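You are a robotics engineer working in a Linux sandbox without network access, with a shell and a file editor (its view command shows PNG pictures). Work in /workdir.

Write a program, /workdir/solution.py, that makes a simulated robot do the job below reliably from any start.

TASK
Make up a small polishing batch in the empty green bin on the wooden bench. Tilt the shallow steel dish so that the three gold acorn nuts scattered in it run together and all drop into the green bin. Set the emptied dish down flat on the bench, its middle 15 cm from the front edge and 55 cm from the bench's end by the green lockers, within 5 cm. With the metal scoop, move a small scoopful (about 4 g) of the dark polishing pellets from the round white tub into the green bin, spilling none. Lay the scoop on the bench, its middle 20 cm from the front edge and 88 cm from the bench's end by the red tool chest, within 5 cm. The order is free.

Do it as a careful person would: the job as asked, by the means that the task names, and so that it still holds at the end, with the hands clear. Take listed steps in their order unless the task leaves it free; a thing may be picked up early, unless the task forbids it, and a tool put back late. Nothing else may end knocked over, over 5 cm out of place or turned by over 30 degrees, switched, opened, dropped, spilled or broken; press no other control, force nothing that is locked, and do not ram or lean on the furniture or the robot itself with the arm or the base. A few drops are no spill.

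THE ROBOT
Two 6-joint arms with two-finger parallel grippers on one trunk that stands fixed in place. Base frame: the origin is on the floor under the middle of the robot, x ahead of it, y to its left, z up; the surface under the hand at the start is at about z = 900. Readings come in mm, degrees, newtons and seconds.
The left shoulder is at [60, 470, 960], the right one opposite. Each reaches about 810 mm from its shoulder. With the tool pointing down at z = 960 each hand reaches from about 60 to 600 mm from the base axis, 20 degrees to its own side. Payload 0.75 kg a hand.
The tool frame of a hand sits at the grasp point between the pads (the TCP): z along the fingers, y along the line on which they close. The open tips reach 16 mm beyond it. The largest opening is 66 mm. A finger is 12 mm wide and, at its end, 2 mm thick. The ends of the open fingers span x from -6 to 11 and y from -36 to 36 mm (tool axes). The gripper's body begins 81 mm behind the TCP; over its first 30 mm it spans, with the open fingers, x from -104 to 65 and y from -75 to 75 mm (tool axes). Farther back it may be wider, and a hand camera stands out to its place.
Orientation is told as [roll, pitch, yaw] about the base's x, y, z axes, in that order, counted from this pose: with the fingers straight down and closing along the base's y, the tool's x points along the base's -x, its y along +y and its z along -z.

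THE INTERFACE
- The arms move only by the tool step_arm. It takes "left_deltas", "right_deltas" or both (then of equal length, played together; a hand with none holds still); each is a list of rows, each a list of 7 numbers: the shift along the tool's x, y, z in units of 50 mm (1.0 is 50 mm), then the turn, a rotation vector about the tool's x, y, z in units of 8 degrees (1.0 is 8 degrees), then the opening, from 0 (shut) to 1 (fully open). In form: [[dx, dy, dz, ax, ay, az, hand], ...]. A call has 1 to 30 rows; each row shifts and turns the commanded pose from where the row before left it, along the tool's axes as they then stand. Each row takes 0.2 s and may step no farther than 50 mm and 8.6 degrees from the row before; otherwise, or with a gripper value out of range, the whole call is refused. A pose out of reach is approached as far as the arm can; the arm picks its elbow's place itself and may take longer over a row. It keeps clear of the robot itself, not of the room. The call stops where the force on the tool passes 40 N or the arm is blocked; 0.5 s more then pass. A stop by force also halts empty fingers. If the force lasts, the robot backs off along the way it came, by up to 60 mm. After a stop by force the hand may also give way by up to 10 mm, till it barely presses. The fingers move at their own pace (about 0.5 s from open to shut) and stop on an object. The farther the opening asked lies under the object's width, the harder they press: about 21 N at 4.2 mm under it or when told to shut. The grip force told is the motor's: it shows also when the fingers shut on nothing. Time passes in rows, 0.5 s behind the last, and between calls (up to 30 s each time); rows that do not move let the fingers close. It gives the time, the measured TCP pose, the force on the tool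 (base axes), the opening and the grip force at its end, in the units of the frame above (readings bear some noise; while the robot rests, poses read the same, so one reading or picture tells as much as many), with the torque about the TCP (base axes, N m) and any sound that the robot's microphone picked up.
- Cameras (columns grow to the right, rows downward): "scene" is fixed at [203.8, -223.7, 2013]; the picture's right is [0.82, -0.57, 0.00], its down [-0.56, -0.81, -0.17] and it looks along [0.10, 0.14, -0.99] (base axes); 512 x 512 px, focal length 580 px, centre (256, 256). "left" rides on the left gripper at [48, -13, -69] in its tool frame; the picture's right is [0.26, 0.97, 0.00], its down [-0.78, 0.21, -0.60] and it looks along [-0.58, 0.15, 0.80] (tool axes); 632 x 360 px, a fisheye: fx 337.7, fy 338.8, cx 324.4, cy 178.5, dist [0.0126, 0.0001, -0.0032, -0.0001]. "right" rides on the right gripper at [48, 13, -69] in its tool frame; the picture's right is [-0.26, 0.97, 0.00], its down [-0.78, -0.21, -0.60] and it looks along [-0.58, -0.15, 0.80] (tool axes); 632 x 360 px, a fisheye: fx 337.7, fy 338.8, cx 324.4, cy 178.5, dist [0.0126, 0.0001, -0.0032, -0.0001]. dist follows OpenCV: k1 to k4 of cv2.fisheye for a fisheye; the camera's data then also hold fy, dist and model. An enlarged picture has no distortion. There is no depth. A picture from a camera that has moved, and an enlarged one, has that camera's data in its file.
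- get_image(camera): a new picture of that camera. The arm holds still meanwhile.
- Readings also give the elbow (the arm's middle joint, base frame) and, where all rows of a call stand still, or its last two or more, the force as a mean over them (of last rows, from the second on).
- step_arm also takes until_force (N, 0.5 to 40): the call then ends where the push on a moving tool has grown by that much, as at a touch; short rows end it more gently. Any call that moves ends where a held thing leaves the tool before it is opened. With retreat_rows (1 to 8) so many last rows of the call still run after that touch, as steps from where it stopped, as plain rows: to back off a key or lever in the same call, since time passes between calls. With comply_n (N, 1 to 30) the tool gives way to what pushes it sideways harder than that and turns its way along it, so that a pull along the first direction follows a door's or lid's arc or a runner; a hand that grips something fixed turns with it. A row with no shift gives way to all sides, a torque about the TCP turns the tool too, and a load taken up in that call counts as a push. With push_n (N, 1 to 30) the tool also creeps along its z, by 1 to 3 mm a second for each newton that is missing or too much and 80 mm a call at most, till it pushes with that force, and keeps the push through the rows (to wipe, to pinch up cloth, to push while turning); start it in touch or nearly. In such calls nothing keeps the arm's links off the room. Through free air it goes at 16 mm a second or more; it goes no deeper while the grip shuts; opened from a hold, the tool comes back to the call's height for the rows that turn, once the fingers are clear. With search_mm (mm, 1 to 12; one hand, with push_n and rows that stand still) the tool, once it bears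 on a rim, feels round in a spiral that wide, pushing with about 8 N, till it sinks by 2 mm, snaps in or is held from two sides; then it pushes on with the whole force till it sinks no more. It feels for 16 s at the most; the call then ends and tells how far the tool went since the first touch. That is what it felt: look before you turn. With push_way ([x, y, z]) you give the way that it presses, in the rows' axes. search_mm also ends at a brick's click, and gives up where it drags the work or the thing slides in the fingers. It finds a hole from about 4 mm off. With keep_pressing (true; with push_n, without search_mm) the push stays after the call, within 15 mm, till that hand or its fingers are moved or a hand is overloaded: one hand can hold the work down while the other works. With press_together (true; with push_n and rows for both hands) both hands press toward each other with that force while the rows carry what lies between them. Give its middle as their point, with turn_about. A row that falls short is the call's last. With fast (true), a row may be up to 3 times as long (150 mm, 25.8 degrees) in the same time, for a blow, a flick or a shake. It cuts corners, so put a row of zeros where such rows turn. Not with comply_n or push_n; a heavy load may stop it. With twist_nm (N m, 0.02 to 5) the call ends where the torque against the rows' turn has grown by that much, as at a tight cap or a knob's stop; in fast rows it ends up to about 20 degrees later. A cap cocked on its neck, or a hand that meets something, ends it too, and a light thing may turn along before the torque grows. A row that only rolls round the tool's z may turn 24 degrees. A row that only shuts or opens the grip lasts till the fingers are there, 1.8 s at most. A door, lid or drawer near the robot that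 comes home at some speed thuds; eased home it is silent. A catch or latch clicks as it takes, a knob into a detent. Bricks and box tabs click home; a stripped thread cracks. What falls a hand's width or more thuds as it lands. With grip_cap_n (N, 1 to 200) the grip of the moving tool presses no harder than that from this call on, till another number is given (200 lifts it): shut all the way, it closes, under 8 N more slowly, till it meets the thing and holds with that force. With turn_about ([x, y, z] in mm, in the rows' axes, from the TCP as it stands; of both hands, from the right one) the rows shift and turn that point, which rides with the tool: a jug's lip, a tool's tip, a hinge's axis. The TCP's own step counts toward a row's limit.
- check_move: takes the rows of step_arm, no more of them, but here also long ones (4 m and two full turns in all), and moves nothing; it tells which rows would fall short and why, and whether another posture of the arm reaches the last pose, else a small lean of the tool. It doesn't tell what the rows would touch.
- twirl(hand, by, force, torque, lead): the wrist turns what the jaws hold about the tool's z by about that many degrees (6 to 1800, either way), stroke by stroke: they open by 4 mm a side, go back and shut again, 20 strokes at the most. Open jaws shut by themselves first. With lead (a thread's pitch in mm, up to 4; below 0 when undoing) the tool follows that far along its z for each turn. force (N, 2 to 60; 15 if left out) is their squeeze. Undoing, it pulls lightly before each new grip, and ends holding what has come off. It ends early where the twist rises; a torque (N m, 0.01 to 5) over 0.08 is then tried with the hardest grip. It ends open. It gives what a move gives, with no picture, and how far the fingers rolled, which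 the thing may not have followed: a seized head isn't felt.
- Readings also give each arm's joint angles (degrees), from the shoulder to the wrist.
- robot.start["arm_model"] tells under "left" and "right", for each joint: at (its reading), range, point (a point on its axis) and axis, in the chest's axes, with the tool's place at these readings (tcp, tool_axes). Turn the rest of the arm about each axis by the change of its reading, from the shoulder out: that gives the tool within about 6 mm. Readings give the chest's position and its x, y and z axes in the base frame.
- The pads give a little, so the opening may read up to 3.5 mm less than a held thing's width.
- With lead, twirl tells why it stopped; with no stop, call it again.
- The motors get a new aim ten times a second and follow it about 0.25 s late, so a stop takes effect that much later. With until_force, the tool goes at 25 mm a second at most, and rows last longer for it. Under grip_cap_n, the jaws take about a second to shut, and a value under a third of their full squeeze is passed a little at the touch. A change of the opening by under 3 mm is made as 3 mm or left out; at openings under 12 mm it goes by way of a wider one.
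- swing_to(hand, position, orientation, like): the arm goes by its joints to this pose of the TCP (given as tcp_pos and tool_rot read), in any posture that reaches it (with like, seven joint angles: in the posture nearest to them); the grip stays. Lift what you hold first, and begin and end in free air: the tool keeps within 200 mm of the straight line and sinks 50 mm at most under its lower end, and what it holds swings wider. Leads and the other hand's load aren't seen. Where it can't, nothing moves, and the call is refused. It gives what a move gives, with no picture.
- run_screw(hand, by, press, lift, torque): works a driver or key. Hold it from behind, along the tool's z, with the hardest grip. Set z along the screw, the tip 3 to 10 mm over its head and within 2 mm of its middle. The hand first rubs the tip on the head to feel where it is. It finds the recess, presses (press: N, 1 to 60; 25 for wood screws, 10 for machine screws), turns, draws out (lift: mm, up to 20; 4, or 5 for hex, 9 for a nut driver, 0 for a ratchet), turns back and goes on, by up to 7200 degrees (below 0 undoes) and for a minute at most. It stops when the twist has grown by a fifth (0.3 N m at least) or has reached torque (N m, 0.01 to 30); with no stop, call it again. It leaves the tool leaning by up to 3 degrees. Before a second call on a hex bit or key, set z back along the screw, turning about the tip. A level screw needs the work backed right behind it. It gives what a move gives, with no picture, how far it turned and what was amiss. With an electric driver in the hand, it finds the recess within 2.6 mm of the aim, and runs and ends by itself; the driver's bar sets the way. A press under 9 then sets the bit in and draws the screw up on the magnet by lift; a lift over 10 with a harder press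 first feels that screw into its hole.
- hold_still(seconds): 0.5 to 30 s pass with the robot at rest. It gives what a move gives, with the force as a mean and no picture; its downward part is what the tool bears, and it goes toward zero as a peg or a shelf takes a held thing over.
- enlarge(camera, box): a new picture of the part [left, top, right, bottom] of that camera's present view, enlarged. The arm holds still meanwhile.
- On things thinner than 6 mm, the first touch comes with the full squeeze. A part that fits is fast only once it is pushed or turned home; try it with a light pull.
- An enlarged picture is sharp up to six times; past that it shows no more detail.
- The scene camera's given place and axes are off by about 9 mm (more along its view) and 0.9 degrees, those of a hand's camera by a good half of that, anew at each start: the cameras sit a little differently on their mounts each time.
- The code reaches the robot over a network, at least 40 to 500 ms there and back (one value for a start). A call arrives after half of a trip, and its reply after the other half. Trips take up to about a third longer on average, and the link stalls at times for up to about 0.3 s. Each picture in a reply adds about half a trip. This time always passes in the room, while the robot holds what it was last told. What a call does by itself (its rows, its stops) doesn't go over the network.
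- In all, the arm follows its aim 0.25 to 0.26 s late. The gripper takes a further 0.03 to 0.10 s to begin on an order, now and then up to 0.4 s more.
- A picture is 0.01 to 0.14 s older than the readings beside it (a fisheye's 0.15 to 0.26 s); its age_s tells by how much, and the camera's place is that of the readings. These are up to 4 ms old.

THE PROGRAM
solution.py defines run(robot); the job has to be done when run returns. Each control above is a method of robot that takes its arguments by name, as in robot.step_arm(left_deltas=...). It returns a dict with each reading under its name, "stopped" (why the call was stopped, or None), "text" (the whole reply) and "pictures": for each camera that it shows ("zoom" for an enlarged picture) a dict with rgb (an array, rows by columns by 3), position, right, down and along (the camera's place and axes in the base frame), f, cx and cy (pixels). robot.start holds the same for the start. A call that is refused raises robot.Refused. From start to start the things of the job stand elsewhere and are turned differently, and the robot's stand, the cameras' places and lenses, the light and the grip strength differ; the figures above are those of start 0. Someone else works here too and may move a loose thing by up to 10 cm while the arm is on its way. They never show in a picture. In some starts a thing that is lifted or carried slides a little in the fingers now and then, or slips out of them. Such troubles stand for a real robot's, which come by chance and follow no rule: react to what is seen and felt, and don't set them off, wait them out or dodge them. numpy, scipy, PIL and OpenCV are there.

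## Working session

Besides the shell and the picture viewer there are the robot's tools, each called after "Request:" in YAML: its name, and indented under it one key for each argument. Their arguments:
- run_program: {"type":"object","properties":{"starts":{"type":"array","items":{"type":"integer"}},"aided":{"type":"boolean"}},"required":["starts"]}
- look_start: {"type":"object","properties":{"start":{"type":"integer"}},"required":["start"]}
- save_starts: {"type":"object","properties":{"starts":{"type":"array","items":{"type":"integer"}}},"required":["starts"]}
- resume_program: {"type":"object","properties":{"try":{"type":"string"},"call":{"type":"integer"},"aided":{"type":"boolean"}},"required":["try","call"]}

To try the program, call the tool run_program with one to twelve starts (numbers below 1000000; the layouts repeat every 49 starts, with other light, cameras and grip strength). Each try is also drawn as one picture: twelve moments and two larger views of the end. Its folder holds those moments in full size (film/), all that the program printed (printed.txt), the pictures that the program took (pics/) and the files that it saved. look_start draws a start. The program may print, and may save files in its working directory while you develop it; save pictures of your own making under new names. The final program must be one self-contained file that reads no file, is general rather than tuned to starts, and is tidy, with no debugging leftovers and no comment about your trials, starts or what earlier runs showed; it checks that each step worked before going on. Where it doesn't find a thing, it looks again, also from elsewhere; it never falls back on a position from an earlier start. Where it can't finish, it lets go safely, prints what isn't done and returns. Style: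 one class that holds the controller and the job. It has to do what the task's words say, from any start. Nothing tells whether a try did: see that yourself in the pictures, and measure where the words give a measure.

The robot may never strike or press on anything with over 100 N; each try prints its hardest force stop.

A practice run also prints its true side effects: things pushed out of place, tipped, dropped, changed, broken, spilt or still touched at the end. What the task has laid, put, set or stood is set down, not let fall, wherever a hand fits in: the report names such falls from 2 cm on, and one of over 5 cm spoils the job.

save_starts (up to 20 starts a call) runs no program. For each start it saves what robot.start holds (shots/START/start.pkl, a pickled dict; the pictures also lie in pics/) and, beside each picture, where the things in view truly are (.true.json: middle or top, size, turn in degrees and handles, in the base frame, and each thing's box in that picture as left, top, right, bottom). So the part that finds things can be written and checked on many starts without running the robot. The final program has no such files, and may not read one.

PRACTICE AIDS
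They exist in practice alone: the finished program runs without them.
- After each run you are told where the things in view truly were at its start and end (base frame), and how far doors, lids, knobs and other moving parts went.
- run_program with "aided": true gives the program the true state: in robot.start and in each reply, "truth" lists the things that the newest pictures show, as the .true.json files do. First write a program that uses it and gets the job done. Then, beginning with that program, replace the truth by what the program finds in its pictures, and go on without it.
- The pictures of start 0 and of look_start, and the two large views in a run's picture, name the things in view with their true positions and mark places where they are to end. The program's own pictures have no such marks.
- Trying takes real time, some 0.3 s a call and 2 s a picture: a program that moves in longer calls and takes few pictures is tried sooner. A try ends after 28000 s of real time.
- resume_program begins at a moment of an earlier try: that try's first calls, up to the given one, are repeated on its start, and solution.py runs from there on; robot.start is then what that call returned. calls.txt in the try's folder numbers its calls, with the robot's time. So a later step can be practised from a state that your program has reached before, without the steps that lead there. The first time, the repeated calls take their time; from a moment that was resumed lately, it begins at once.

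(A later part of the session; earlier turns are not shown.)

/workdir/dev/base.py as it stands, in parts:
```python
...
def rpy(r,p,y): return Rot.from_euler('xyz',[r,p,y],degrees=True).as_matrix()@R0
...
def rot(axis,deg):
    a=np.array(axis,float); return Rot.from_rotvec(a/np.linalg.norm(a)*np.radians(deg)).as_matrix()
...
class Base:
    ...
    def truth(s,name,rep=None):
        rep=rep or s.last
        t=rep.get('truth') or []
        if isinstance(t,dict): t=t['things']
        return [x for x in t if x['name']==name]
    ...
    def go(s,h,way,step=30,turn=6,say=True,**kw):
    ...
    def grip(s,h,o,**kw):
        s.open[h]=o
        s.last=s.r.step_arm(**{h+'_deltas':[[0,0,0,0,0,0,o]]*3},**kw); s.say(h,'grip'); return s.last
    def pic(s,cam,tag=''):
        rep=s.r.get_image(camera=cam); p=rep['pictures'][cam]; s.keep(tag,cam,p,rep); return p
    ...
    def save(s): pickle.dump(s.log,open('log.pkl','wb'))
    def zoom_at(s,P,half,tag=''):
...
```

```bash
cd /workdir; ls runs/005_start0 runs/005_start0/pics; head -c 3500 runs/005_start0/printed.txt; cat runs/005_start0/calls.txt | head -20; find . -name log.pkl
```

```text
runs/005_start0:
calls.txt
film
film.png
log.pkl
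pics
printed.txt
solution.py

runs/005_start0/pics:
000_left.json
000_left.png
000_right.json
000_right.png
000_scene.json
000_scene.png
001_zoom.json
001_zoom.png
002_zoom.json
002_zoom.png
003_zoom.json
003_zoom.png
004_zoom.json
004_zoom.png
011_right.json
011_right.png
015_right.json
015_right.png
016_zoom.json
016_zoom.png
018_right.json
018_right.png
022_right.json
022_right.png
023_zoom.json
023_zoom.png
025_right.json
025_right.png
028_right.json
028_right.png
032_left.json
032_left.png
034_left.json
034_left.png
['stopped', 'text', 'clock', 'left_tcp_pos', 'left_tool_rot', 'left_contact_force', 'left_torque', 'left_width', 'left_grip_force', 'left_joint angles', 'left_elbow', 'right_tcp_pos', 'right_tool_rot', 'right_contact_force', 'right_torque', 'right_width', 'right_grip_force', 'right_joint angles', 'right_elbow', 'chest position', 'chest axes', 'truth', 'pictures', 'arm_model']
<class 'list'>
{'position': array([ 203.8, -223.7, 2013. ]), 'right': array([ 0.8, -0.6,  0. ]), 'down': array([-0.6, -0.8, -0.2]), 'along': array([ 0.1,  0.1, -1. ]), 'f': 2377.7, 'cx': 475.1, 'cy': 774.1, 'age_s': 0.04, 'rgb': (512, 512, 3)}
{'position': array([ 203.8, -223.7, 2013. ]), 'right': array([ 0.8, -0.6,  0. ]), 'down': array([-0.6, -0.8, -0.2]), 'along': array([ 0.1,  0.1, -1. ]), 'f': 2286.2, 'cx': 275.7, 'cy': 496.2, 'age_s': 0.045, 'rgb': (512, 512, 3)}
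{'position': array([ 203.8, -223.7, 2013. ]), 'right': array([ 0.8, -0.6,  0. ]), 'down': array([-0.6, -0.8, -0.2]), 'along': array([ 0.1,  0.1, -1. ]), 'f': 2218.0, 'cx': 160.5, 'cy': 194.9, 'age_s': 0.04, 'rgb': (512, 512, 3)}
{'position': array([ 203.8, -223.7, 2013. ]), 'right': array([ 0.8, -0.6,  0. ]), 'down': array([-0.6, -0.8, -0.2]), 'along': array([ 0.1,  0.1, -1. ]), 'f': 2201.6, 'cx': -132.7, 'cy': -113.8, 'age_s': 0.035, 'rgb': (512, 512, 3)}
dict_keys(['stopped', 'text', '3.79 times; it has an f, cx and cy of its own', 'truth'])
3.79 times; it has an f, cx and cy of its own
 right t 2.3 at [ 300.6 -470.8 1158.4] [-0.1  0.3  0.1] err [0. 0. 0.] [0. 0. 0.] F [ 0.6 -0.9  0.3] T [-0.1, 0.09, -0.02] w 66.0 0.1 q [-0.1, -19.2, 0.0, 90.7, -0.1, 108.9, -0.2]  []
 right t 3.2 at [ 300.6 -470.8 1158.4] [-0.1  0.3  0.1] err [0. 0. 0.] [0. 0. 0.] F [ 0.5 -0.6  1.1] T [-0.09, 0.07, -0.05] w 66.0 0.1 q [-0.1, -19.2, 0.0, 90.7, -0.1, 108.9, -0.2]  []
 right t 4.2 at [ 300.6 -470.8 1158.4] [-0.1  0.3  0.1] err [0. 0. 0.] [0. 0. 0.] F [ 0.6 -0.1  0.9] T [-0.08, 0.02, -0.03] w 66.0 0.1 q [-0.1, -19.2, 0.0, 90.7, -0.1, 108.9, -0.2]  []
clock: 4.2
left_tcp_pos: [300.6, 470.1, 1157.9]
left_tool_rot: [-0.1, 0.5, -0.1]
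left_contact_force: [-1.8, 0.7, -1.1]
left_mean force: [-1.22, 0.97, -1.17]
left_torque: [-0.1, 0.07, -0.02]
left_width: 66.0
left_grip_force: 0.1
left_joint angles: [-0.1, -19.2, 0.0, 90.8, 0.1, 108.9, -0.2]
left_elbow: [17.8, 470.1, 1263.0]
right_tcp_pos: [300.6, -470.8, 1158.4]
right_tool_rot: [-0.1, 0.3, 0.1]
right_contact_force: [0.6, -0.1, 0.9]
right_mean force: [0.59, 0.05, 0.9]
right_torque: [-0.08, 0.02, -0.03]
right_width: 66.0
right_grip_force: 0.1
right_joint angles: [-0.1, -19.2, 0.0, 90.7, -0.1, 108.9, -0.2]
right_elbow: [17.0, -470.1, 1262.8]
right joints allow a turn about the tool's z of: [170.0, -170.0]
chest position: [-0.0, -0.0, 960.0]
chest axes: [[1.0, 0.0, 0.0], [0.0, 1.0, 0.0], [0.0, 0.0, 1.0]]
 right t 6.1 at [ 301.  -330.1 1054.7] [ 0.  -0.5 -0.1] err [ 1.  -0.1  4.7] [-0.  -0.5 -0.1] F [ 1.4 -0.9  6.8] T [-0.1, 0.38, 0.0] w 66.0 0.2 q [30.3, -15.4, 0.0, 107.4, -0.2, 87.6, 30.4]  []
 right t 7.0 at [ 301.2 -329.  1053.9] [-0.1 -0.4  0. ] err [1.2 1.  3.9] [-0.1 -0.4 -0. ] F [ 0.3 -0.8  5.2] T [-0.1, 0.44, 0.02] w 66.0 0.1 q [30.5, -15.2, 0.0, 107.4, -0.3, 87.5, 30.5]  []
 right t 8.9 at [ 359.9 -418.8 1004.5] [-0.2 -0.5  0.1] err [-0.1  1.2  4.5] [-0.2 -0.5  0.1] F [0.8 1.1 5.4] T [-0.08, 0.41, 0.0] w 66.0 0.0 q [9.9, -9.5, 0.0, 111.3, -0.3, 77.8, 9.8]  []
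 right t 12.8 at [ 358.1 -419.9 1000.1] [ -0.2 -19.7  90. ] err [-1.9  0.1  0.1] [-0.3 -0.2 -0.1] F [-10.3   2.21 0.1 s enlarge
2 0.5 s enlarge
3 0.8 s enlarge
4 1.1 s enlarge
5 2.3 s step_arm
6 3.2 s step_arm
7 4.2 s step_arm
8 6.1 s step_arm
9 7.0 s step_arm
10 7.2 s get_image
11 8.9 s step_arm
12 12.8 s step_arm
13 13.1 s get_image
14 13.4 s enlarge
15 15.3 s step_arm
16 15.5 s get_image
17 18.2 s step_arm
18 20.2 s step_arm
19 20.4 s get_image
20 20.7 s enlarge
./runs/005_start0/log.pkl
```

```bash
cd /workdir; cat > dev/mont.py <<'E'
import sys
from PIL import Image, ImageDraw
def mont(files,out,cols=2,scale=1.0):
    ims=[Image.open(f).convert('RGB') for f in files]
    if scale!=1: ims=[i.resize((int(i.width*scale),int(i.height*scale)),Image.LANCZOS) for i in ims]
    w=max(i.width for i in ims); h=max(i.height for i in ims)
    M=Image.new('RGB',(w*cols,h*((len(ims)+cols-1)//cols)))
    for k,(i,f) in enumerate(zip(ims,files)):
        ImageDraw.Draw(i).text((3,3),'/'.join(f.split('/')[-3:]).replace('/pics',''),fill=(255,255,0)); M.paste(i,(w*(k%cols),h*(k//cols)))
    M.save(out)
if __name__=='__main__': mont(sys.argv[4:],sys.argv[1],int(sys.argv[2]),float(sys.argv[3]))
E
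P=runs/005_start0/pics; python3 dev/mont.py dev/m.png 2 1 $P/00[1-4]_zoom.png; python3 dev/mont.py dev/m2.png 3 1 $P/01[158]_right.png $P/02?_right.png $P/03?_left.png; python3 dev/mont.py dev/m3.png 2 1 $P/016_zoom.png $P/023_zoom.png
```

```text
(no output)
```

View /workdir/dev/m.png

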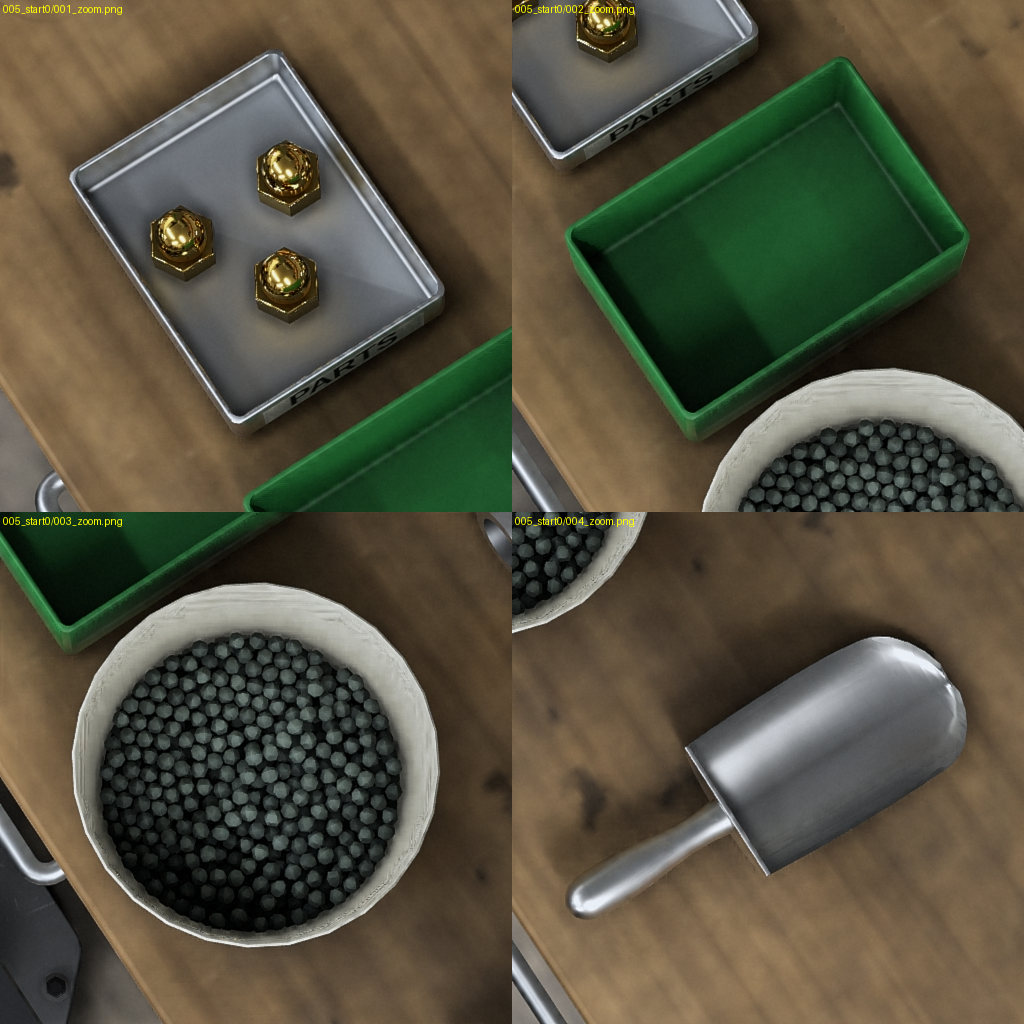

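View /workdir/dev/m2.png

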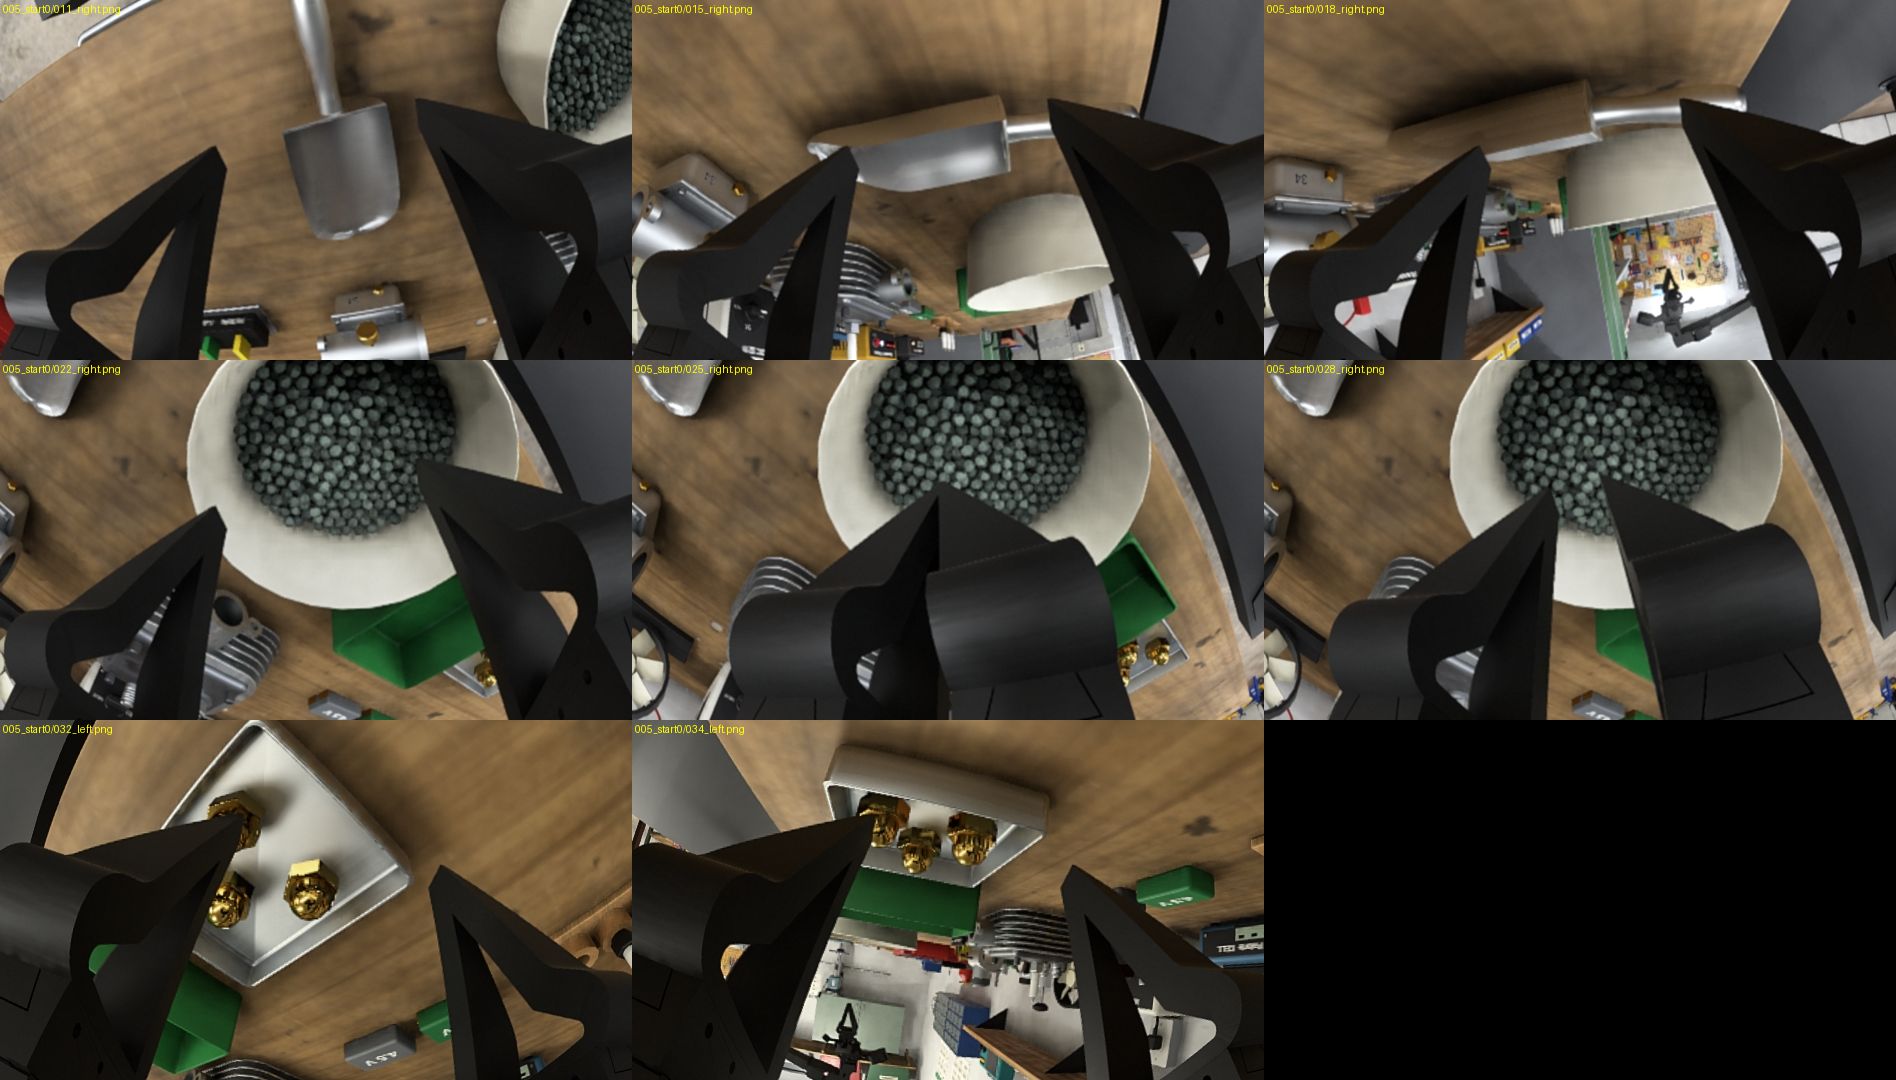

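```bash
cd /workdir; cat > dev/viz.py <<'E'
import numpy as np, cv2, pickle
from scipy.spatial.transform import Rotation as Rot
np.set_printoptions(precision=1, suppress=True, linewidth=200)
def proj(c,P):
    d=np.asarray(P,float)-c['position']; x=d@c['right']; y=d@c['down']; z=d@c['along']
    if c.get('model')=='fisheye':
        r=np.hypot(x,y)+1e-9; t=np.arctan2(r,z); k=c['dist']; td=t*(1+k[0]*t**2+k[1]*t**4+k[2]*t**6+k[3]*t**8)
        return np.stack([c['cx']+c['f']*td*x/r,c['cy']+c['fy']*td*y/r],-1)
    z=np.maximum(z,1e-3)
    return np.stack([c['cx']+c['f']*x/z,c['cy']+c['f']*y/z],-1)
def rect(c,sx,sy,yaw,z,n=20):
    t=np.linspace(-.5,.5,n); o=np.ones(n)*.5
    p=np.concatenate([np.c_[t,-o],np.c_[o,t],np.c_[-t,o],np.c_[-o,-t]])*[sx,sy]; a=np.radians(yaw)
    p=p@np.array([[np.cos(a),np.sin(a)],[-np.sin(a),np.cos(a)]])+np.array(c[:2]); return np.c_[p,np.full(len(p),z)]
def circ(c,r,z):
    t=np.linspace(0,2*np.pi,80); return np.c_[c[0]+r*np.cos(t),c[1]+r*np.sin(t),np.full(80,z)]
def draw(im,c,P,col):
    cv2.polylines(im,[np.round(np.clip(proj(c,P),-5000,5000)*8).astype(np.int32)],True,col,1,cv2.LINE_AA,3)
def overlay(c,things):
    im=c['rgb'].copy()
    for t in things:
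        if t['name'] in('parts dish','finished bin'): draw(im,c,rect(t['centre'],*t['size'][:2],t['yaw'],t['foot_top_z'][1]),(255,0,255))
        if t['name']=='flour scoop': draw(im,c,rect(t['centre'],*t['size'][:2],t['yaw'],930),(255,0,255))
        if t['name'].startswith('tub'): draw(im,c,circ(t['centre'],84,980),(255,0,255))
    return im
def tile(ims,cols,out,scale=1):
    if scale!=1: ims=[cv2.resize(i,None,fx=scale,fy=scale,interpolation=cv2.INTER_AREA) for i in ims]
    h=max(i.shape[0] for i in ims); w=max(i.shape[1] for i in ims)
    M=np.zeros((h*((len(ims)+cols-1)//cols),w*cols,3),np.uint8)
    for k,i in enumerate(ims):
        if i.ndim==2: i=np.dstack([i]*3)
        M[h*(k//cols):h*(k//cols)+i.shape[0],w*(k%cols):w*(k%cols)+i.shape[1]]=i
    cv2.imwrite(out,M[...,::-1])
E
cd dev; python3 - <<'E'
from viz import *
import json
L=pickle.load(open('../runs/005_start0/log.pkl','rb'))
T=json.load(open('../shots/0/pics/000_scene.true.json'))['things']
tile([overlay(l['pic'],T) for l in L if l['tag'] in('a','b','b2','c','f','g','parts dish','finished bin','tub of tumbling media') and l['cam']!='zoom_right'],3,'m.png')
print(L[4]['rep'].keys())
E
```

```text
dict_keys(['stopped', 'text', 'taken', 'truth'])
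```

View /workdir/dev/m.png

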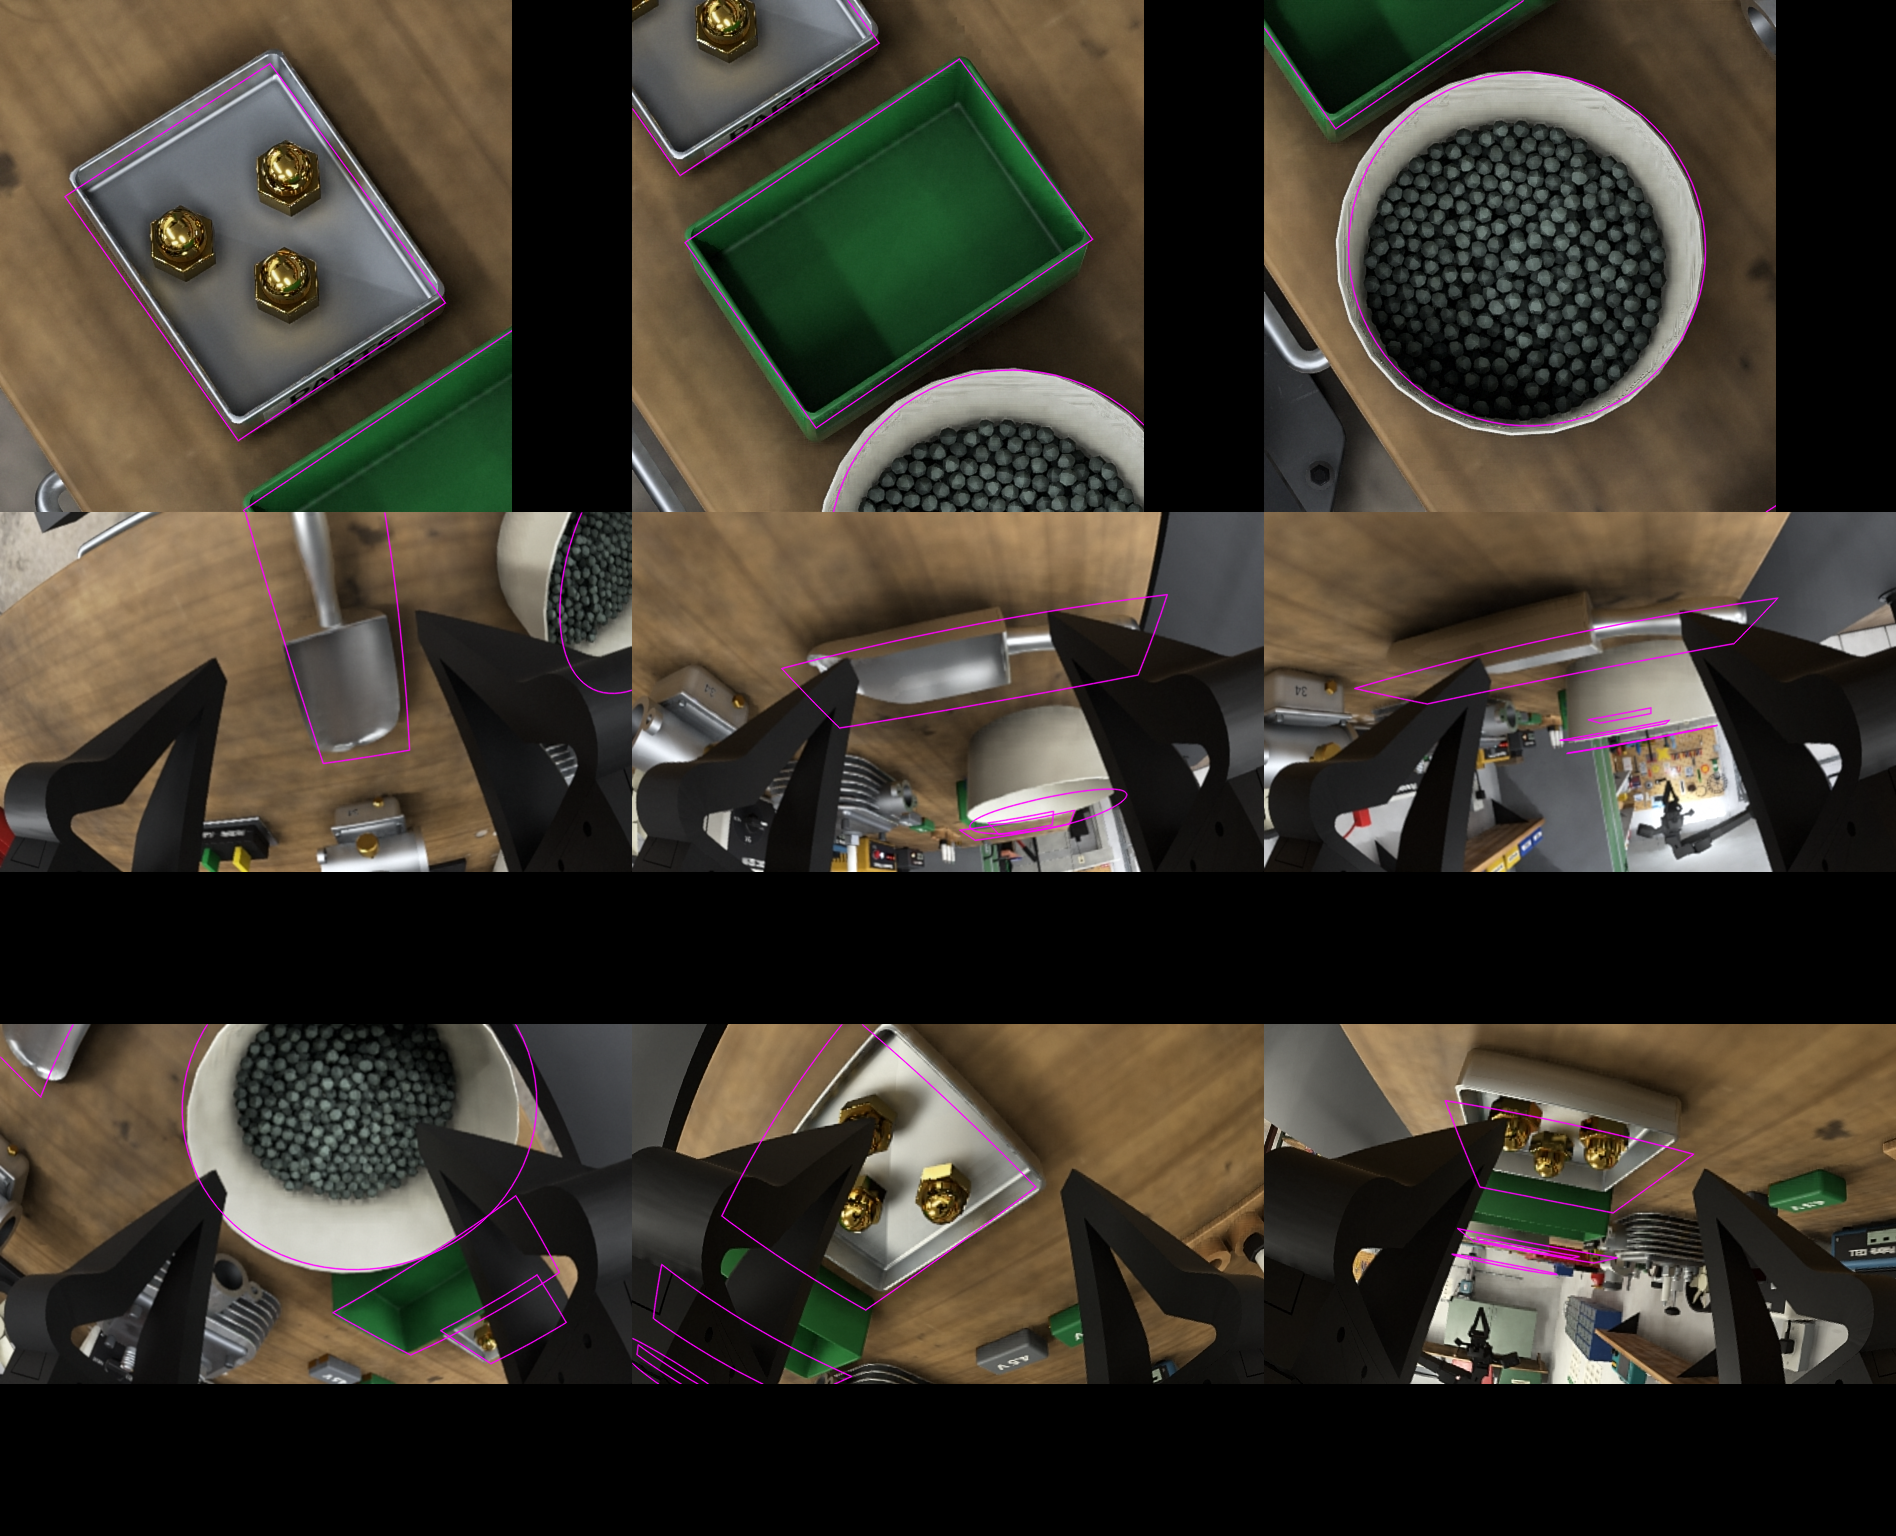

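```bash
cd /workdir; cat > dev/e2.py <<'E'
def T(s,name):
    for l in reversed(s.log):
        t=s.truth(name,l['rep'])
        if t: return t[0]
    return s.truth(name,s.r.start)[0]
def run(robot):
    s=Base(robot); h='right'
    sc=T(s,'flour scoop'); tub=T(s,'tub of tumbling media'); bn=T(s,'finished bin')
    hd=sc['yaw']-180; al=45
    G=np.array([-50,0,22.]); TIP=np.array([109,0,5.])
    def tool(tip,hd,pitch):
        S=rot([0,0,1],hd)@rot([0,1,0],pitch)
        return np.array(tip,float)+S@(G-TIP), S@rpy(0,-al,0)
    u=rot([0,0,1],hd)[:,0]
    tip0=np.array([*sc['centre'][:2],905])+109*u
    p,R=tool(tip0,hd,0)
    s.open[h]=0.8
    s.go(h,[(p+[0,0,60],R)]); s.pic(h,'pre')
    s.go(h,[(p,R)],step=15); s.pic(h,'at')
    s.grip(h,0); s.pic(h,'grip')
    s.go(h,[(p+[0,0,130],R)],step=20); s.zoom_at(p+[60,0,130],150,'lift'); print(T(s,'flour scoop'))
    c=np.array(tub['centre'],float); hd=np.degrees(np.arctan2(c[1]+470,c[0]-60)); u=rot([0,0,1],hd)[:,0]
    def at(a,z,pitch): return tool([c[0]+a*u[0],c[1]+a*u[1],z],hd,pitch)
    s.go(h,[at(0,1020,20),at(-10,990,50)]); s.zoom_at(c,150,'over'); print(T(s,'flour scoop'))
    for a,z,pi in [(-10,940,50),(0,920,50),(20,912,45),(45,912,38),(55,920,30),(58,945,18),(58,975,5),(40,1000,-5)]:
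        s.go(h,[at(a,z,pi)],step=8,turn=4); s.zoom_at(c,130,'dig'); print(a,z,pi,T(s,'flour scoop'))
    b=np.array(bn['centre'],float)
    s.go(h,[tool([b[0],b[1],1000],hd,-5)],step=15); s.zoom_at(b,150,'bin')
    for z,pi in [(985,10),(970,20),(955,30),(950,45)]:
        s.go(h,[tool([b[0],b[1],z],hd,pi)],step=8,turn=3); s.zoom_at(b,130,'pour'); print(s.last['text'][-200:])
    s.go(h,[tool([b[0],b[1],1030],hd,0)])
    p,R=tool([500,-370,905],0,0)
    s.go(h,[(p+[0,0,125],R),(p+[0,0,2],R)],step=20); s.grip(h,0.8); s.go(h,[(p+[0,0,150],R)])
    s.zoom_at(b,100,'end'); print(s.log[-1]['rep']['truth'])
    s.save()
E
cat dev/base.py dev/e2.py > solution.py
```

```text
(no output)
```

Request:
run_program:
  starts: [0]
  aided: true

```text
start 0: the program ran to its end; ended at 52 s after 41 calls; force stops 1, the hardest at 40 N; side effects: media tub was pushed out of place; done bin was pushed out of place; picture: runs/006_start0/film.png
truly, at the start (base frame, mm): parts dish middle [370.0, 200.0, 912.0], turned 0.0 degrees; finished bin middle [370.0, 30.0, 930.0], turned 90.0 degrees; tarnished acorn nut middle [340.0, 220.0, 919.0], turned 0.0 degrees; tarnished acorn nut middle [370.0, 175.0, 919.0], turned 0.0 degrees; tarnished acorn nut middle [400.0, 220.0, 919.0], turned 0.0 degrees; main bench top top [630.0, -200.0, 900.0], turned -90.0 degrees; flour scoop middle [361.0, -332.0, 921.0], turned 177.0 degrees; tub of tumbling media middle [330.0, -127.0, 940.0], turned 92.0 degrees; idle screw middle [549.0, -350.0, 970.0], turned to 0.0 degrees (shut 0.0, open 180.0); carburettor top middle [600.0, -350.0, 1025.0], turned -90.0 degrees; new spark plug middle [590.0, 460.0, 944.0], turned 0.0 degrees; used spark plug middle [590.0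, 420.0, 944.0], turned 0.0 degrees; horn fuse middle [600.0, -514.0, 937.0], turned -90.0 degrees; choke knob middle [628.0, -388.0, 998.0], slid to -0.0 (shut 0.0, open 15.0); sooty spark plug middle [590.0, 380.0, 944.0], turned 0.0 degrees; lamp fuse middle [600.0, -560.0, 937.0], turned -90.0 degrees
truly, at the end (base frame, mm): parts dish middle [408.0, 342.0, 912.0], turned -9.0 degrees; finished bin middle [403.0, 212.0, 930.0], turned 81.0 degrees; tarnished acorn nut middle [381.0, 366.0, 919.0], turned -8.0 degrees; tarnished acorn nut middle [404.0, 317.0, 919.0], turned -9.0 degrees; tarnished acorn nut middle [441.0, 357.0, 919.0], turned -9.0 degrees; main bench top top [630.0, -200.0, 900.0], turned -90.0 degrees; flour scoop middle [390.0, -386.0, 921.0], turned 179.0 degrees; tub of tumbling media middle [340.0, 83.0, 940.0], turned 74.0 degrees; idle screw middle [549.0, -350.0, 970.0], turned to 0.0 degrees (shut 0.0, open 180.0); carburettor top middle [600.0, -350.0, 1025.0], turned -90.0 degrees; carburettor middle [606.0, -350.0, 957.0], turned -90.0 degrees; choke knob middle [628.0, -388.0, 998.0], slid to -0.0 (shut 0.0, open 15.0); bearing drawer middle [390.0, -444.0, 767.0], slid to 0.0 (shut 0.0, open 304.0); horn fuse middle [600.0, -514.0, 937.0], turned -90.0 degrees; lamp fuse middle [600.0, -560.0, 937.0], turned -90.0 degrees; fuse block middle [600.0, -560.0, 915.0], turned -90.0 degrees
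truly, parts that move: idle screw turns from 0 (shut) to 180 (open) degrees: 0 at the start, 0 to 0 on the way, 0 at the end; choke knob slides from 0 (shut) to 15 (open) mm: -0 at the start, -0 to -0 on the way, -0 at the end; bearing drawer slides from 0 (shut) to 304 (open) mm: 0 at the start, 0 to 0 on the way, 0 at the end; fuse drawer slides from 0 (shut) to 304 (open) mm: 0 at the start, 0 to 0 on the way, 0 at the end
5.4, -34.7, 0.0, 131.0, -31.8, 50.1, 48.3]  []
[{'name': 'parts dish', 'centre': [408.0, 342.0, 912.0], 'size': [120.0, 150.0, 25.0], 'yaw': -9.0, 'tilt': 0, 'foot_top_z': [900.0, 925.0]}, {'name': 'finished bin', 'centre': [403.0, 212.0, 930.0], 'size': [110.0, 160.0, 60.0], 'yaw': 81.0, 'tilt': 0, 'foot_top_z': [900.0, 960.0]}, {'name': 'tarnished acorn nut', 'centre': [381.0, 366.0, 919.0], 'size': [34.0, 29.0, 31.0], 'yaw': -8.0, 'tilt': 0, 'foot_top_z': [904.0, 935.0]}, {'name': 'tarnished acorn nut', 'centre': [404.0, 317.0, 919.0], 'size': [34.0, 29.0, 31.0], 'yaw': -9.0, 'tilt': 0, 'foot_top_z': [904.0, 935.0]}, {'name': 'tarnished acorn nut', 'centre': [441.0, 357.0, 919.0], 'size': [34.0, 29.0, 31.0], 'yaw': -9.0, 'tilt': 0, 'foot_top_z': [904.0, 935.0]}, {'name': 'main bench top', 'top': [630.0, -200.0, 900.0], 'size': [2040.0, 740.0], 'yaw': -90.0}, {'name': 'flour scoop', 'centre': [390.0, -386.0, 921.0], 'size': [219.0, 75.0, 41.0], 'yaw': 179.0, 'tilt': 21, 'foot_top_z': [889.0, 954.0], 'handles': [[325.0, -387.0, 925.0]]}, {'name': 'tub of tumbling media', 'centre': [340.0, 83.0, 940.0], 'size': [170.0, 166.0, 80.0], 'yaw': 74.0, 'tilt': 0, 'foot_top_z': [900.0, 980.0]}, {'name': 'idle screw', 'centre': [549.0, -350.0, 970.0], 'handles': [[547.0, -350.0, 970.0]], 'moves': 'turns', 'axis': [1.0, 0.0, 0.0], 'pivot': [560.0, -350.0, 970.0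], 'now': 0.0, 'shut_open': [0.0, 180.0]}, {'name': 'carburettor top', 'centre': [600.0, -350.0, 1025.0], 'size': [48.0, 48.0, 20.0], 'yaw': -90.0, 'tilt': 0, 'foot_top_z': [1015.0, 1035.0]}, {'name': 'carburettor', 'centre': [606.0, -350.0, 957.0], 'size': [110.0, 100.0, 115.0], 'yaw': -90.0, 'tilt': 0, 'foot_top_z': [900.0, 1015.0]}, {'name': 'choke knob', 'centre': [628.0, -388.0, 998.0], 'handles': [[628.0, -388.0, 1008.0]], 'moves': 'slides', 'axis': [0.0, 0.0, 1.0], 'now': -0.0, 'shut_open': [0.0, 15.0]}, {'name': 'bearing drawer', 'centre': [390.0, -444.0, 767.0], 'handles': [[217.0, -444.0, 805.0]], 'moves': 'slides', 'axis': [-1.0, 0.0, 0.0], 'now': 0.0, 'shut_open': [0.0, 304.0]}, {'name': 'fuse block', 'centre': [600.0, -560.0, 915.0], 'size': [160.0, 70.0, 31.0], 'yaw': -90.0, 'tilt': 0, 'foot_top_z': [900.0, 931.0]}, {'name': 'new spark plug', 'centre': [590.0, 460.0, 944.0], 'size': [23.0, 20.0, 72.0], 'yaw': 0.0, 'tilt': 0, 'foot_top_z': [908.0, 980.0]}, {'name': 'used spark plug', 'centre': [590.0, 420.0, 944.0], 'size': [23.0, 20.0, 72.0], 'yaw': 0.0, 'tilt': 0, 'foot_top_z': [908.0, 980.0]}]
```

```bash
cd /workdir; cut -c1-330 runs/006_start0/printed.txt | grep -v '^\[{' | grep -E "right t|scoop" | sed -e "s/'size[^]]*], //" -e "s/'name': 'flour scoop', //" -e "s/, 'box.*//" | cut -c1-230
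```

```text
 right t 2.2 at [ 312.  -331.3  986.4] [  0.5 -45.1  -4.1] err [ 0.9 -1.9  4.4] [ 0.3 -0.1 -0.7] F [-0.7  0.1  6.6] T [-0.22, 0.16, -0.31] w 53.0 0.1 q [53.0, -28.1, 0.0, 142.7, -50.9, 49.3, 85.9]  []
 right t 4.3 at [ 313.7 -329.3  925.6] [  0.3 -45.6  -3.5] err [2.6 0.1 3.6] [ 0.2 -0.6 -0.3] F [-1.4  1.9  7.7] T [-0.29, -0.02, -0.36] w 53.0 0.1 q [53.1, -18.8, 0.0, 150.0, -65.8, 40.5, 106.0]  []
grip right t 6.2 at [ 313.6 -329.7  923.7] [ -0.1 -45.3  -3. ] err [ 2.5 -0.3  1.7] [-0.1 -0.3 -0.1] F [-1.1 -2.2  2.2] T [0.09, 0.02, 0.16] w 14.2 20.0 q [53.0, -18.5, 0.0, 150.0, -65.9, 40.3, 105.8]  []
 right t 8.8 at [ 312.2 -328.  1043.6] [ -2.  -44.2  -1.6] err [ 1.1  1.4 -8.4] [-1.4  0.9 -0. ] F [ 2.5  1.2 -8.5] T [0.28, -0.06, 0.23] w 13.9 19.3 q [53.5, -31.0, 0.0, 132.8, -43.3, 59.4, 72.4]  []
{'centre': [355.0, -335.0, 1022.0], 'yaw': 175.0, 'tilt': 26, 'foot_top_z': [954.0, 1090.0], 'handles': [[298.0, -332.0, 1054.0]]}
 right t 13.1 at [ 267.4 -206.  1119.9] [-0.5  5.2 51.8] err [-1.3 -1.1 -2.8] [-0.5 -0.3  0.1] F [ -7.3 -12.4 -11.1] T [0.33, -0.1, 0.03] w 13.7 18.5 q [52.1, 0.0, 0.0, 78.7, -0.5, 106.5, 0.1]  []
{'centre': [275.0, -195.0, 1077.0], 'yaw': -126.0, 'tilt': 74, 'foot_top_z': [965.0, 1188.0], 'handles': [[269.0, -207.0, 1141.0]]}
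 right t 15.6 at [ 269.3 -203.5 1066. ] [-0.5  6.3 52. ] err [ 0.6  1.4 -6.7] [-1.3  0.4  0.3] F [7.5 8.5 5.6] T [-0.31, 0.32, 0.03] w 13.7 19.0 q [52.2, 0.3, 0.0, 88.8, -0.5, 97.3, 0.1]  []
-10 940 50 {'centre': [276.0, -194.0, 1022.0], 'yaw': -126.0, 'tilt': 75, 'foot_top_z': [910.0, 1134.0], 'handles': [[270.0, -205.0, 1087.0]]}
 right t 17.3 at [ 273.8 -198.  1054.4] [-0.5  5.  52. ] err [-1.  -0.9  1.7] [-0.3 -0.4  0.3] F [0.5 1.2 5.8] T [-0.24, 0.34, -0.02] w 13.7 19.2 q [52.2, 0.8, 0.0, 90.3, -0.5, 93.9, 0.1]  []
0 920 50 {'centre': [281.0, -187.0, 1011.0], 'yaw': -126.0, 'tilt': 74, 'foot_top_z': [899.0, 1123.0], 'handles': [[274.0, -200.0, 1075.0]]}
 right t 19.6 at [ 281.1 -191.5 1047.1] [-0.7 -0.9 52. ] err [ 0.8 -1.3 10.6] [ 0.3 -1.1  0.2] F [ 3.5  2.8 24.1] T [-0.6, 0.51, 0.06] w 10.8 20.5 q [51.9, -1.3, 0.0, 94.1, -0.7, 86.3, 0.0]  []
20 912 45 {'centre': [289.0, -180.0, 1012.0], 'yaw': -118.0, 'tilt': 79, 'foot_top_z': [899.0, 1124.0], 'handles': [[286.0, -188.0, 1077.0]]}
 right t 21.2 at [ 287.5 -183.8 1043.9] [-0.8 -9.4 52.2] err [ 0.7 -1.9 20.6] [ 1.4 -2.1  0.3] F [ 0.3  0.8 38.8] T [-0.75, 0.57, 0.01] w 10.8 21.7 q [52.0, -4.8, 0.0, 99.2, -0.8, 76.3, -0.1]  []
45 912 38 {'centre': [298.0, -168.0, 1010.0], 'yaw': -123.0, 'tilt': 72, 'foot_top_z': [899.0, 1122.0], 'handles': [[290.0, -183.0, 1074.0]]}
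 right t 22.7 at [ 285.6 -185.9 1043.6] [ -0.7 -10.4  52. ] err [ 1.5 -0.6 29.4] [-4.   2.3  0.1] F [-7.4 -9.9 -8.9] T [0.28, -0.2, -0.04] w 10.8 20.9 q [52.0, -6.0, 0.0, 100.7, -0.8, 75.0, 0.1] stopped in row 2 (right hand): the 
55 920 30 {'centre': [297.0, -170.0, 1010.0], 'yaw': -123.0, 'tilt': 70, 'foot_top_z': [900.0, 1121.0], 'handles': [[288.0, -186.0, 1073.0]]}
 right t 24.8 at [ 277.4 -193.3 1012.8] [ -0.3 -27.   52.4] err [1.8 2.8 2.5] [-0.2 -0.2  0.5] F [3.6 5.7 7.7] T [-0.22, 0.05, 0.02] w 10.8 20.5 q [51.8, -16.8, 0.0, 121.0, -0.1, 48.8, -0.5]  []
58 945 18 {'centre': [298.0, -167.0, 992.0], 'yaw': -125.0, 'tilt': 45, 'foot_top_z': [898.0, 1085.0], 'handles': [[275.0, -203.0, 1041.0]]}
 right t 26.6 at [ 270.8 -202.9  999.8] [ -0.4 -38.7  52.3] err [ 2.   1.8 -6. ] [-1.2  0.6  0.3] F [ 7.4 10.7  0.8] T [-0.4, 0.28, 0.01] w 10.6 20.5 q [51.7, -23.8, 0.0, 133.8, 0.0, 31.3, -0.5]  []
58 975 5 {'centre': [294.0, -175.0, 986.0], 'yaw': -126.0, 'tilt': 35, 'foot_top_z': [903.0, 1068.0], 'handles': [[265.0, -217.0, 1027.0]]}
 right t 28.4 at [ 257.2 -218.7  998.6] [  0. -49.  52.] err [ 1.3  2.5 -4.5] [-0.8  0.6  0.2] F [ 5.8 11.   1. ] T [-0.41, 0.23, 0.04] w 10.6 20.6 q [51.7, -31.8, 0.0, 144.7, 0.9, 18.2, -1.2]  []
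40 1000 -5 {'centre': [282.0, -190.0, 991.0], 'yaw': -126.0, 'tilt': 26, 'foot_top_z': [922.0, 1060.0], 'handles': [[249.0, -237.0, 1022.0]]}
 right t 31.2 at [ 272.3 -100.  1000. ] [  0.  -49.8  51.6] err [ 1.2 -4.4 -3.1] [-0.2  0.1 -0.2] F [ -3.4 -14.5  -2.8] T [0.24, 0.09, 0.15] w 10.3 20.2 q [64.8, -9.4, 0.0, 126.5, -36.4, 17.1, 43.7]  []
 right t 33.4 at [ 274.2  -91.2 1027.5] [ -0.3 -35.1  52.3] err [-0.8 -0.5 -1.9] [-0.1 -0.3  0.3] F [ -6.8 -11.4  -6.4] T [0.27, -0.2, 0.09] w 10.6 20.4 q [63.6, -5.4, 0.0, 109.5, -10.1, 41.8, 16.9]  []
 right t 35.3 at [ 280.1  -83.4 1039.5] [ -0.1 -25.2  52.1] err [-1.1 -0.6 -0.9] [ 0.1 -0.2  0.3] F [ -7.8 -11.9  -7.9] T [0.27, -0.26, 0.03] w 10.6 20.0 q [62.3, 0.8, 0.0, 96.7, -5.2, 57.9, 12.0]  []
 right t 37.2 at [ 288.9  -72.5 1048.2] [ -0.2 -15.   52. ] err [-1.2 -1.  -1. ] [-0.1 -0.2  0.2] F [ -8.2 -14.3  -8.9] T [0.31, -0.11, 0.02] w 10.6 20.4 q [61.1, 9.4, 0.0, 81.5, -2.6, 74.4, 9.5]  []
 right t 39.6 at [ 308.8  -46.8 1073.8] [-0.1  0.1 52. ] err [ 0.9  2.1 -0.7] [-0.1 -0.   0.2] F [-14.7 -22.5 -14.1] T [0.31, -0.21, -0.01] w 10.6 20.0 q [59.6, 30.6, 0.0, 42.8, -0.1, 106.8, 7.5]  []
 right t 42.4 at [ 275.   -94.6 1035.2] [ -1.  -43.   51.8] err [  3.3   0.3 -11.8] [-2.   0.7 -0.7] F [ 6.7 11.2  0.5] T [-0.58, 0.3, -0.18] w 10.3 20.7 q [64.6, -9.1, 0.0, 115.4, -17.9, 32.9, 24.6]  []
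 right t 47.5 at [ 345.  -367.2  929.4] [  1.3 -45.7  -1.2] err [4.  2.8 5.4] [ 0.9 -0.7 -0.3] F [-0.9  1.2  6.3] T [-0.16, -0.05, -0.38] w 9.6 19.0 q [35.4, -21.9, 0.0, 151.6, -68.2, 26.0, 93.1]  []
grip right t 49.9 at [ 345.4 -367.6  929.1] [  1.1 -45.8  -1.1] err [4.4 2.4 5.1] [ 0.8 -0.8 -0.3] F [ 0.3 -3.9  0.3] T [0.35, 0.1, 0.23] w 53.0 0.0 q [35.4, -21.7, 0.0, 151.6, -68.9, 26.1, 93.8]  []
 right t 51.6 at [ 342.6 -367.9 1064.3] [ -0.4 -44.1   0.5] err [ 1.6  2.1 -7.7] [-0.3  0.9  0.2] F [ 2.3  0.4 -8.7] T [0.14, -0.31, 0.18] w 53.0 0.0 q [35.4, -34.7, 0.0, 131.0, -31.8, 50.1, 48.3]  []
```

View /workdir/runs/006_start0/film.png

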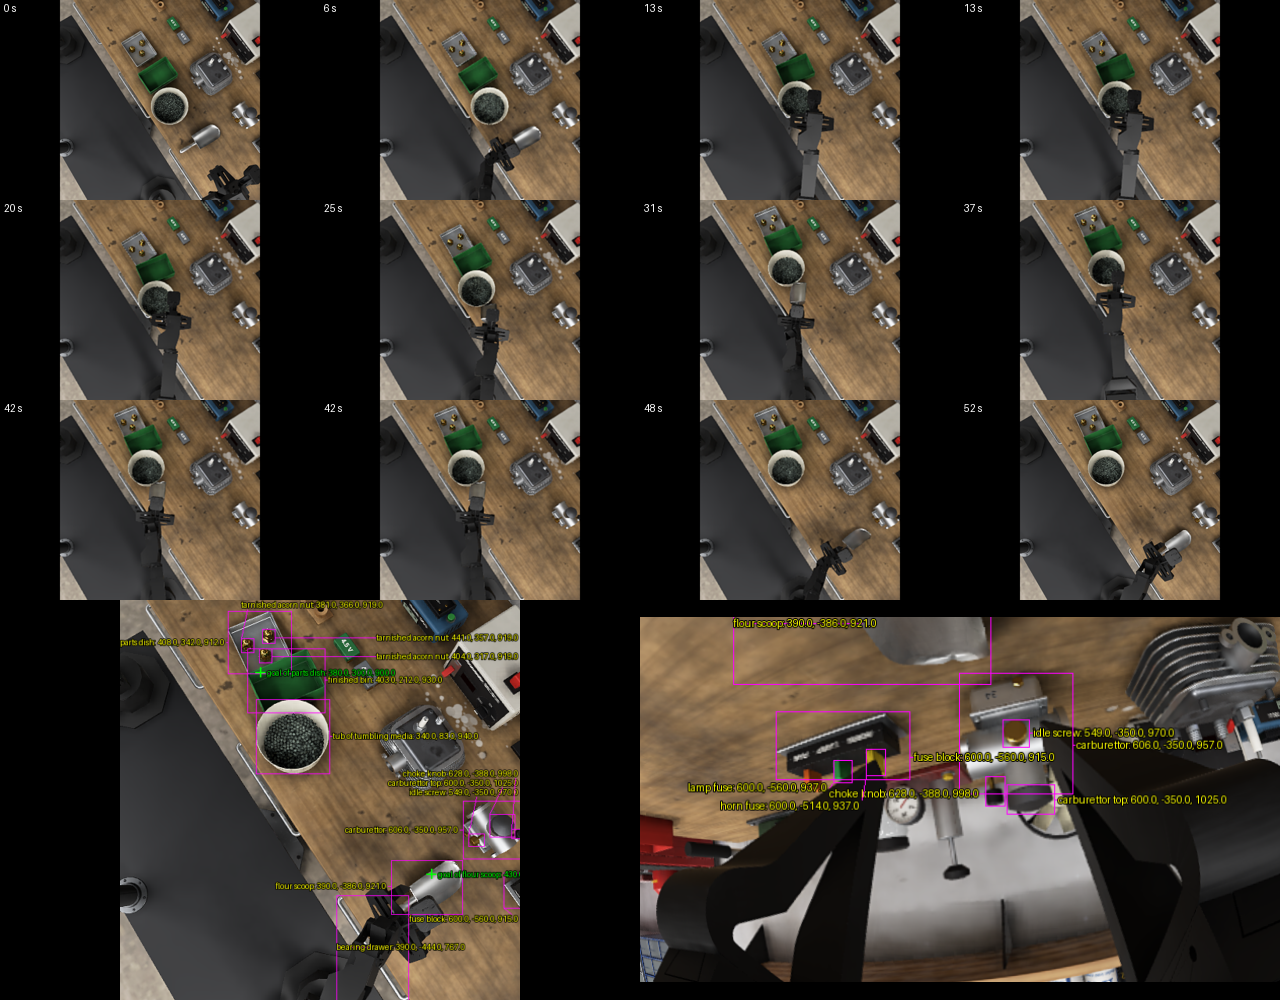

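```bash
cd /workdir; P=runs/006_start0/pics; ls $P | grep png | tr '\n' ' '; python3 dev/mont.py dev/m.png 3 1 $(ls $P/*_right.png | tail -3) $(ls $P/*zoom.png | head -3)
```

```text
000_left.png 000_right.png 000_scene.png 002_right.png 004_right.png 007_right.png 009_zoom.png 012_zoom.png 014_zoom.png 016_zoom.png 019_zoom.png 021_zoom.png 023_zoom.png 026_zoom.png 028_zoom.png 030_zoom.png 033_zoom.png 035_zoom.png 037_zoom.png 040_zoom.png 042_zoom.png 049_zoom.png 
```

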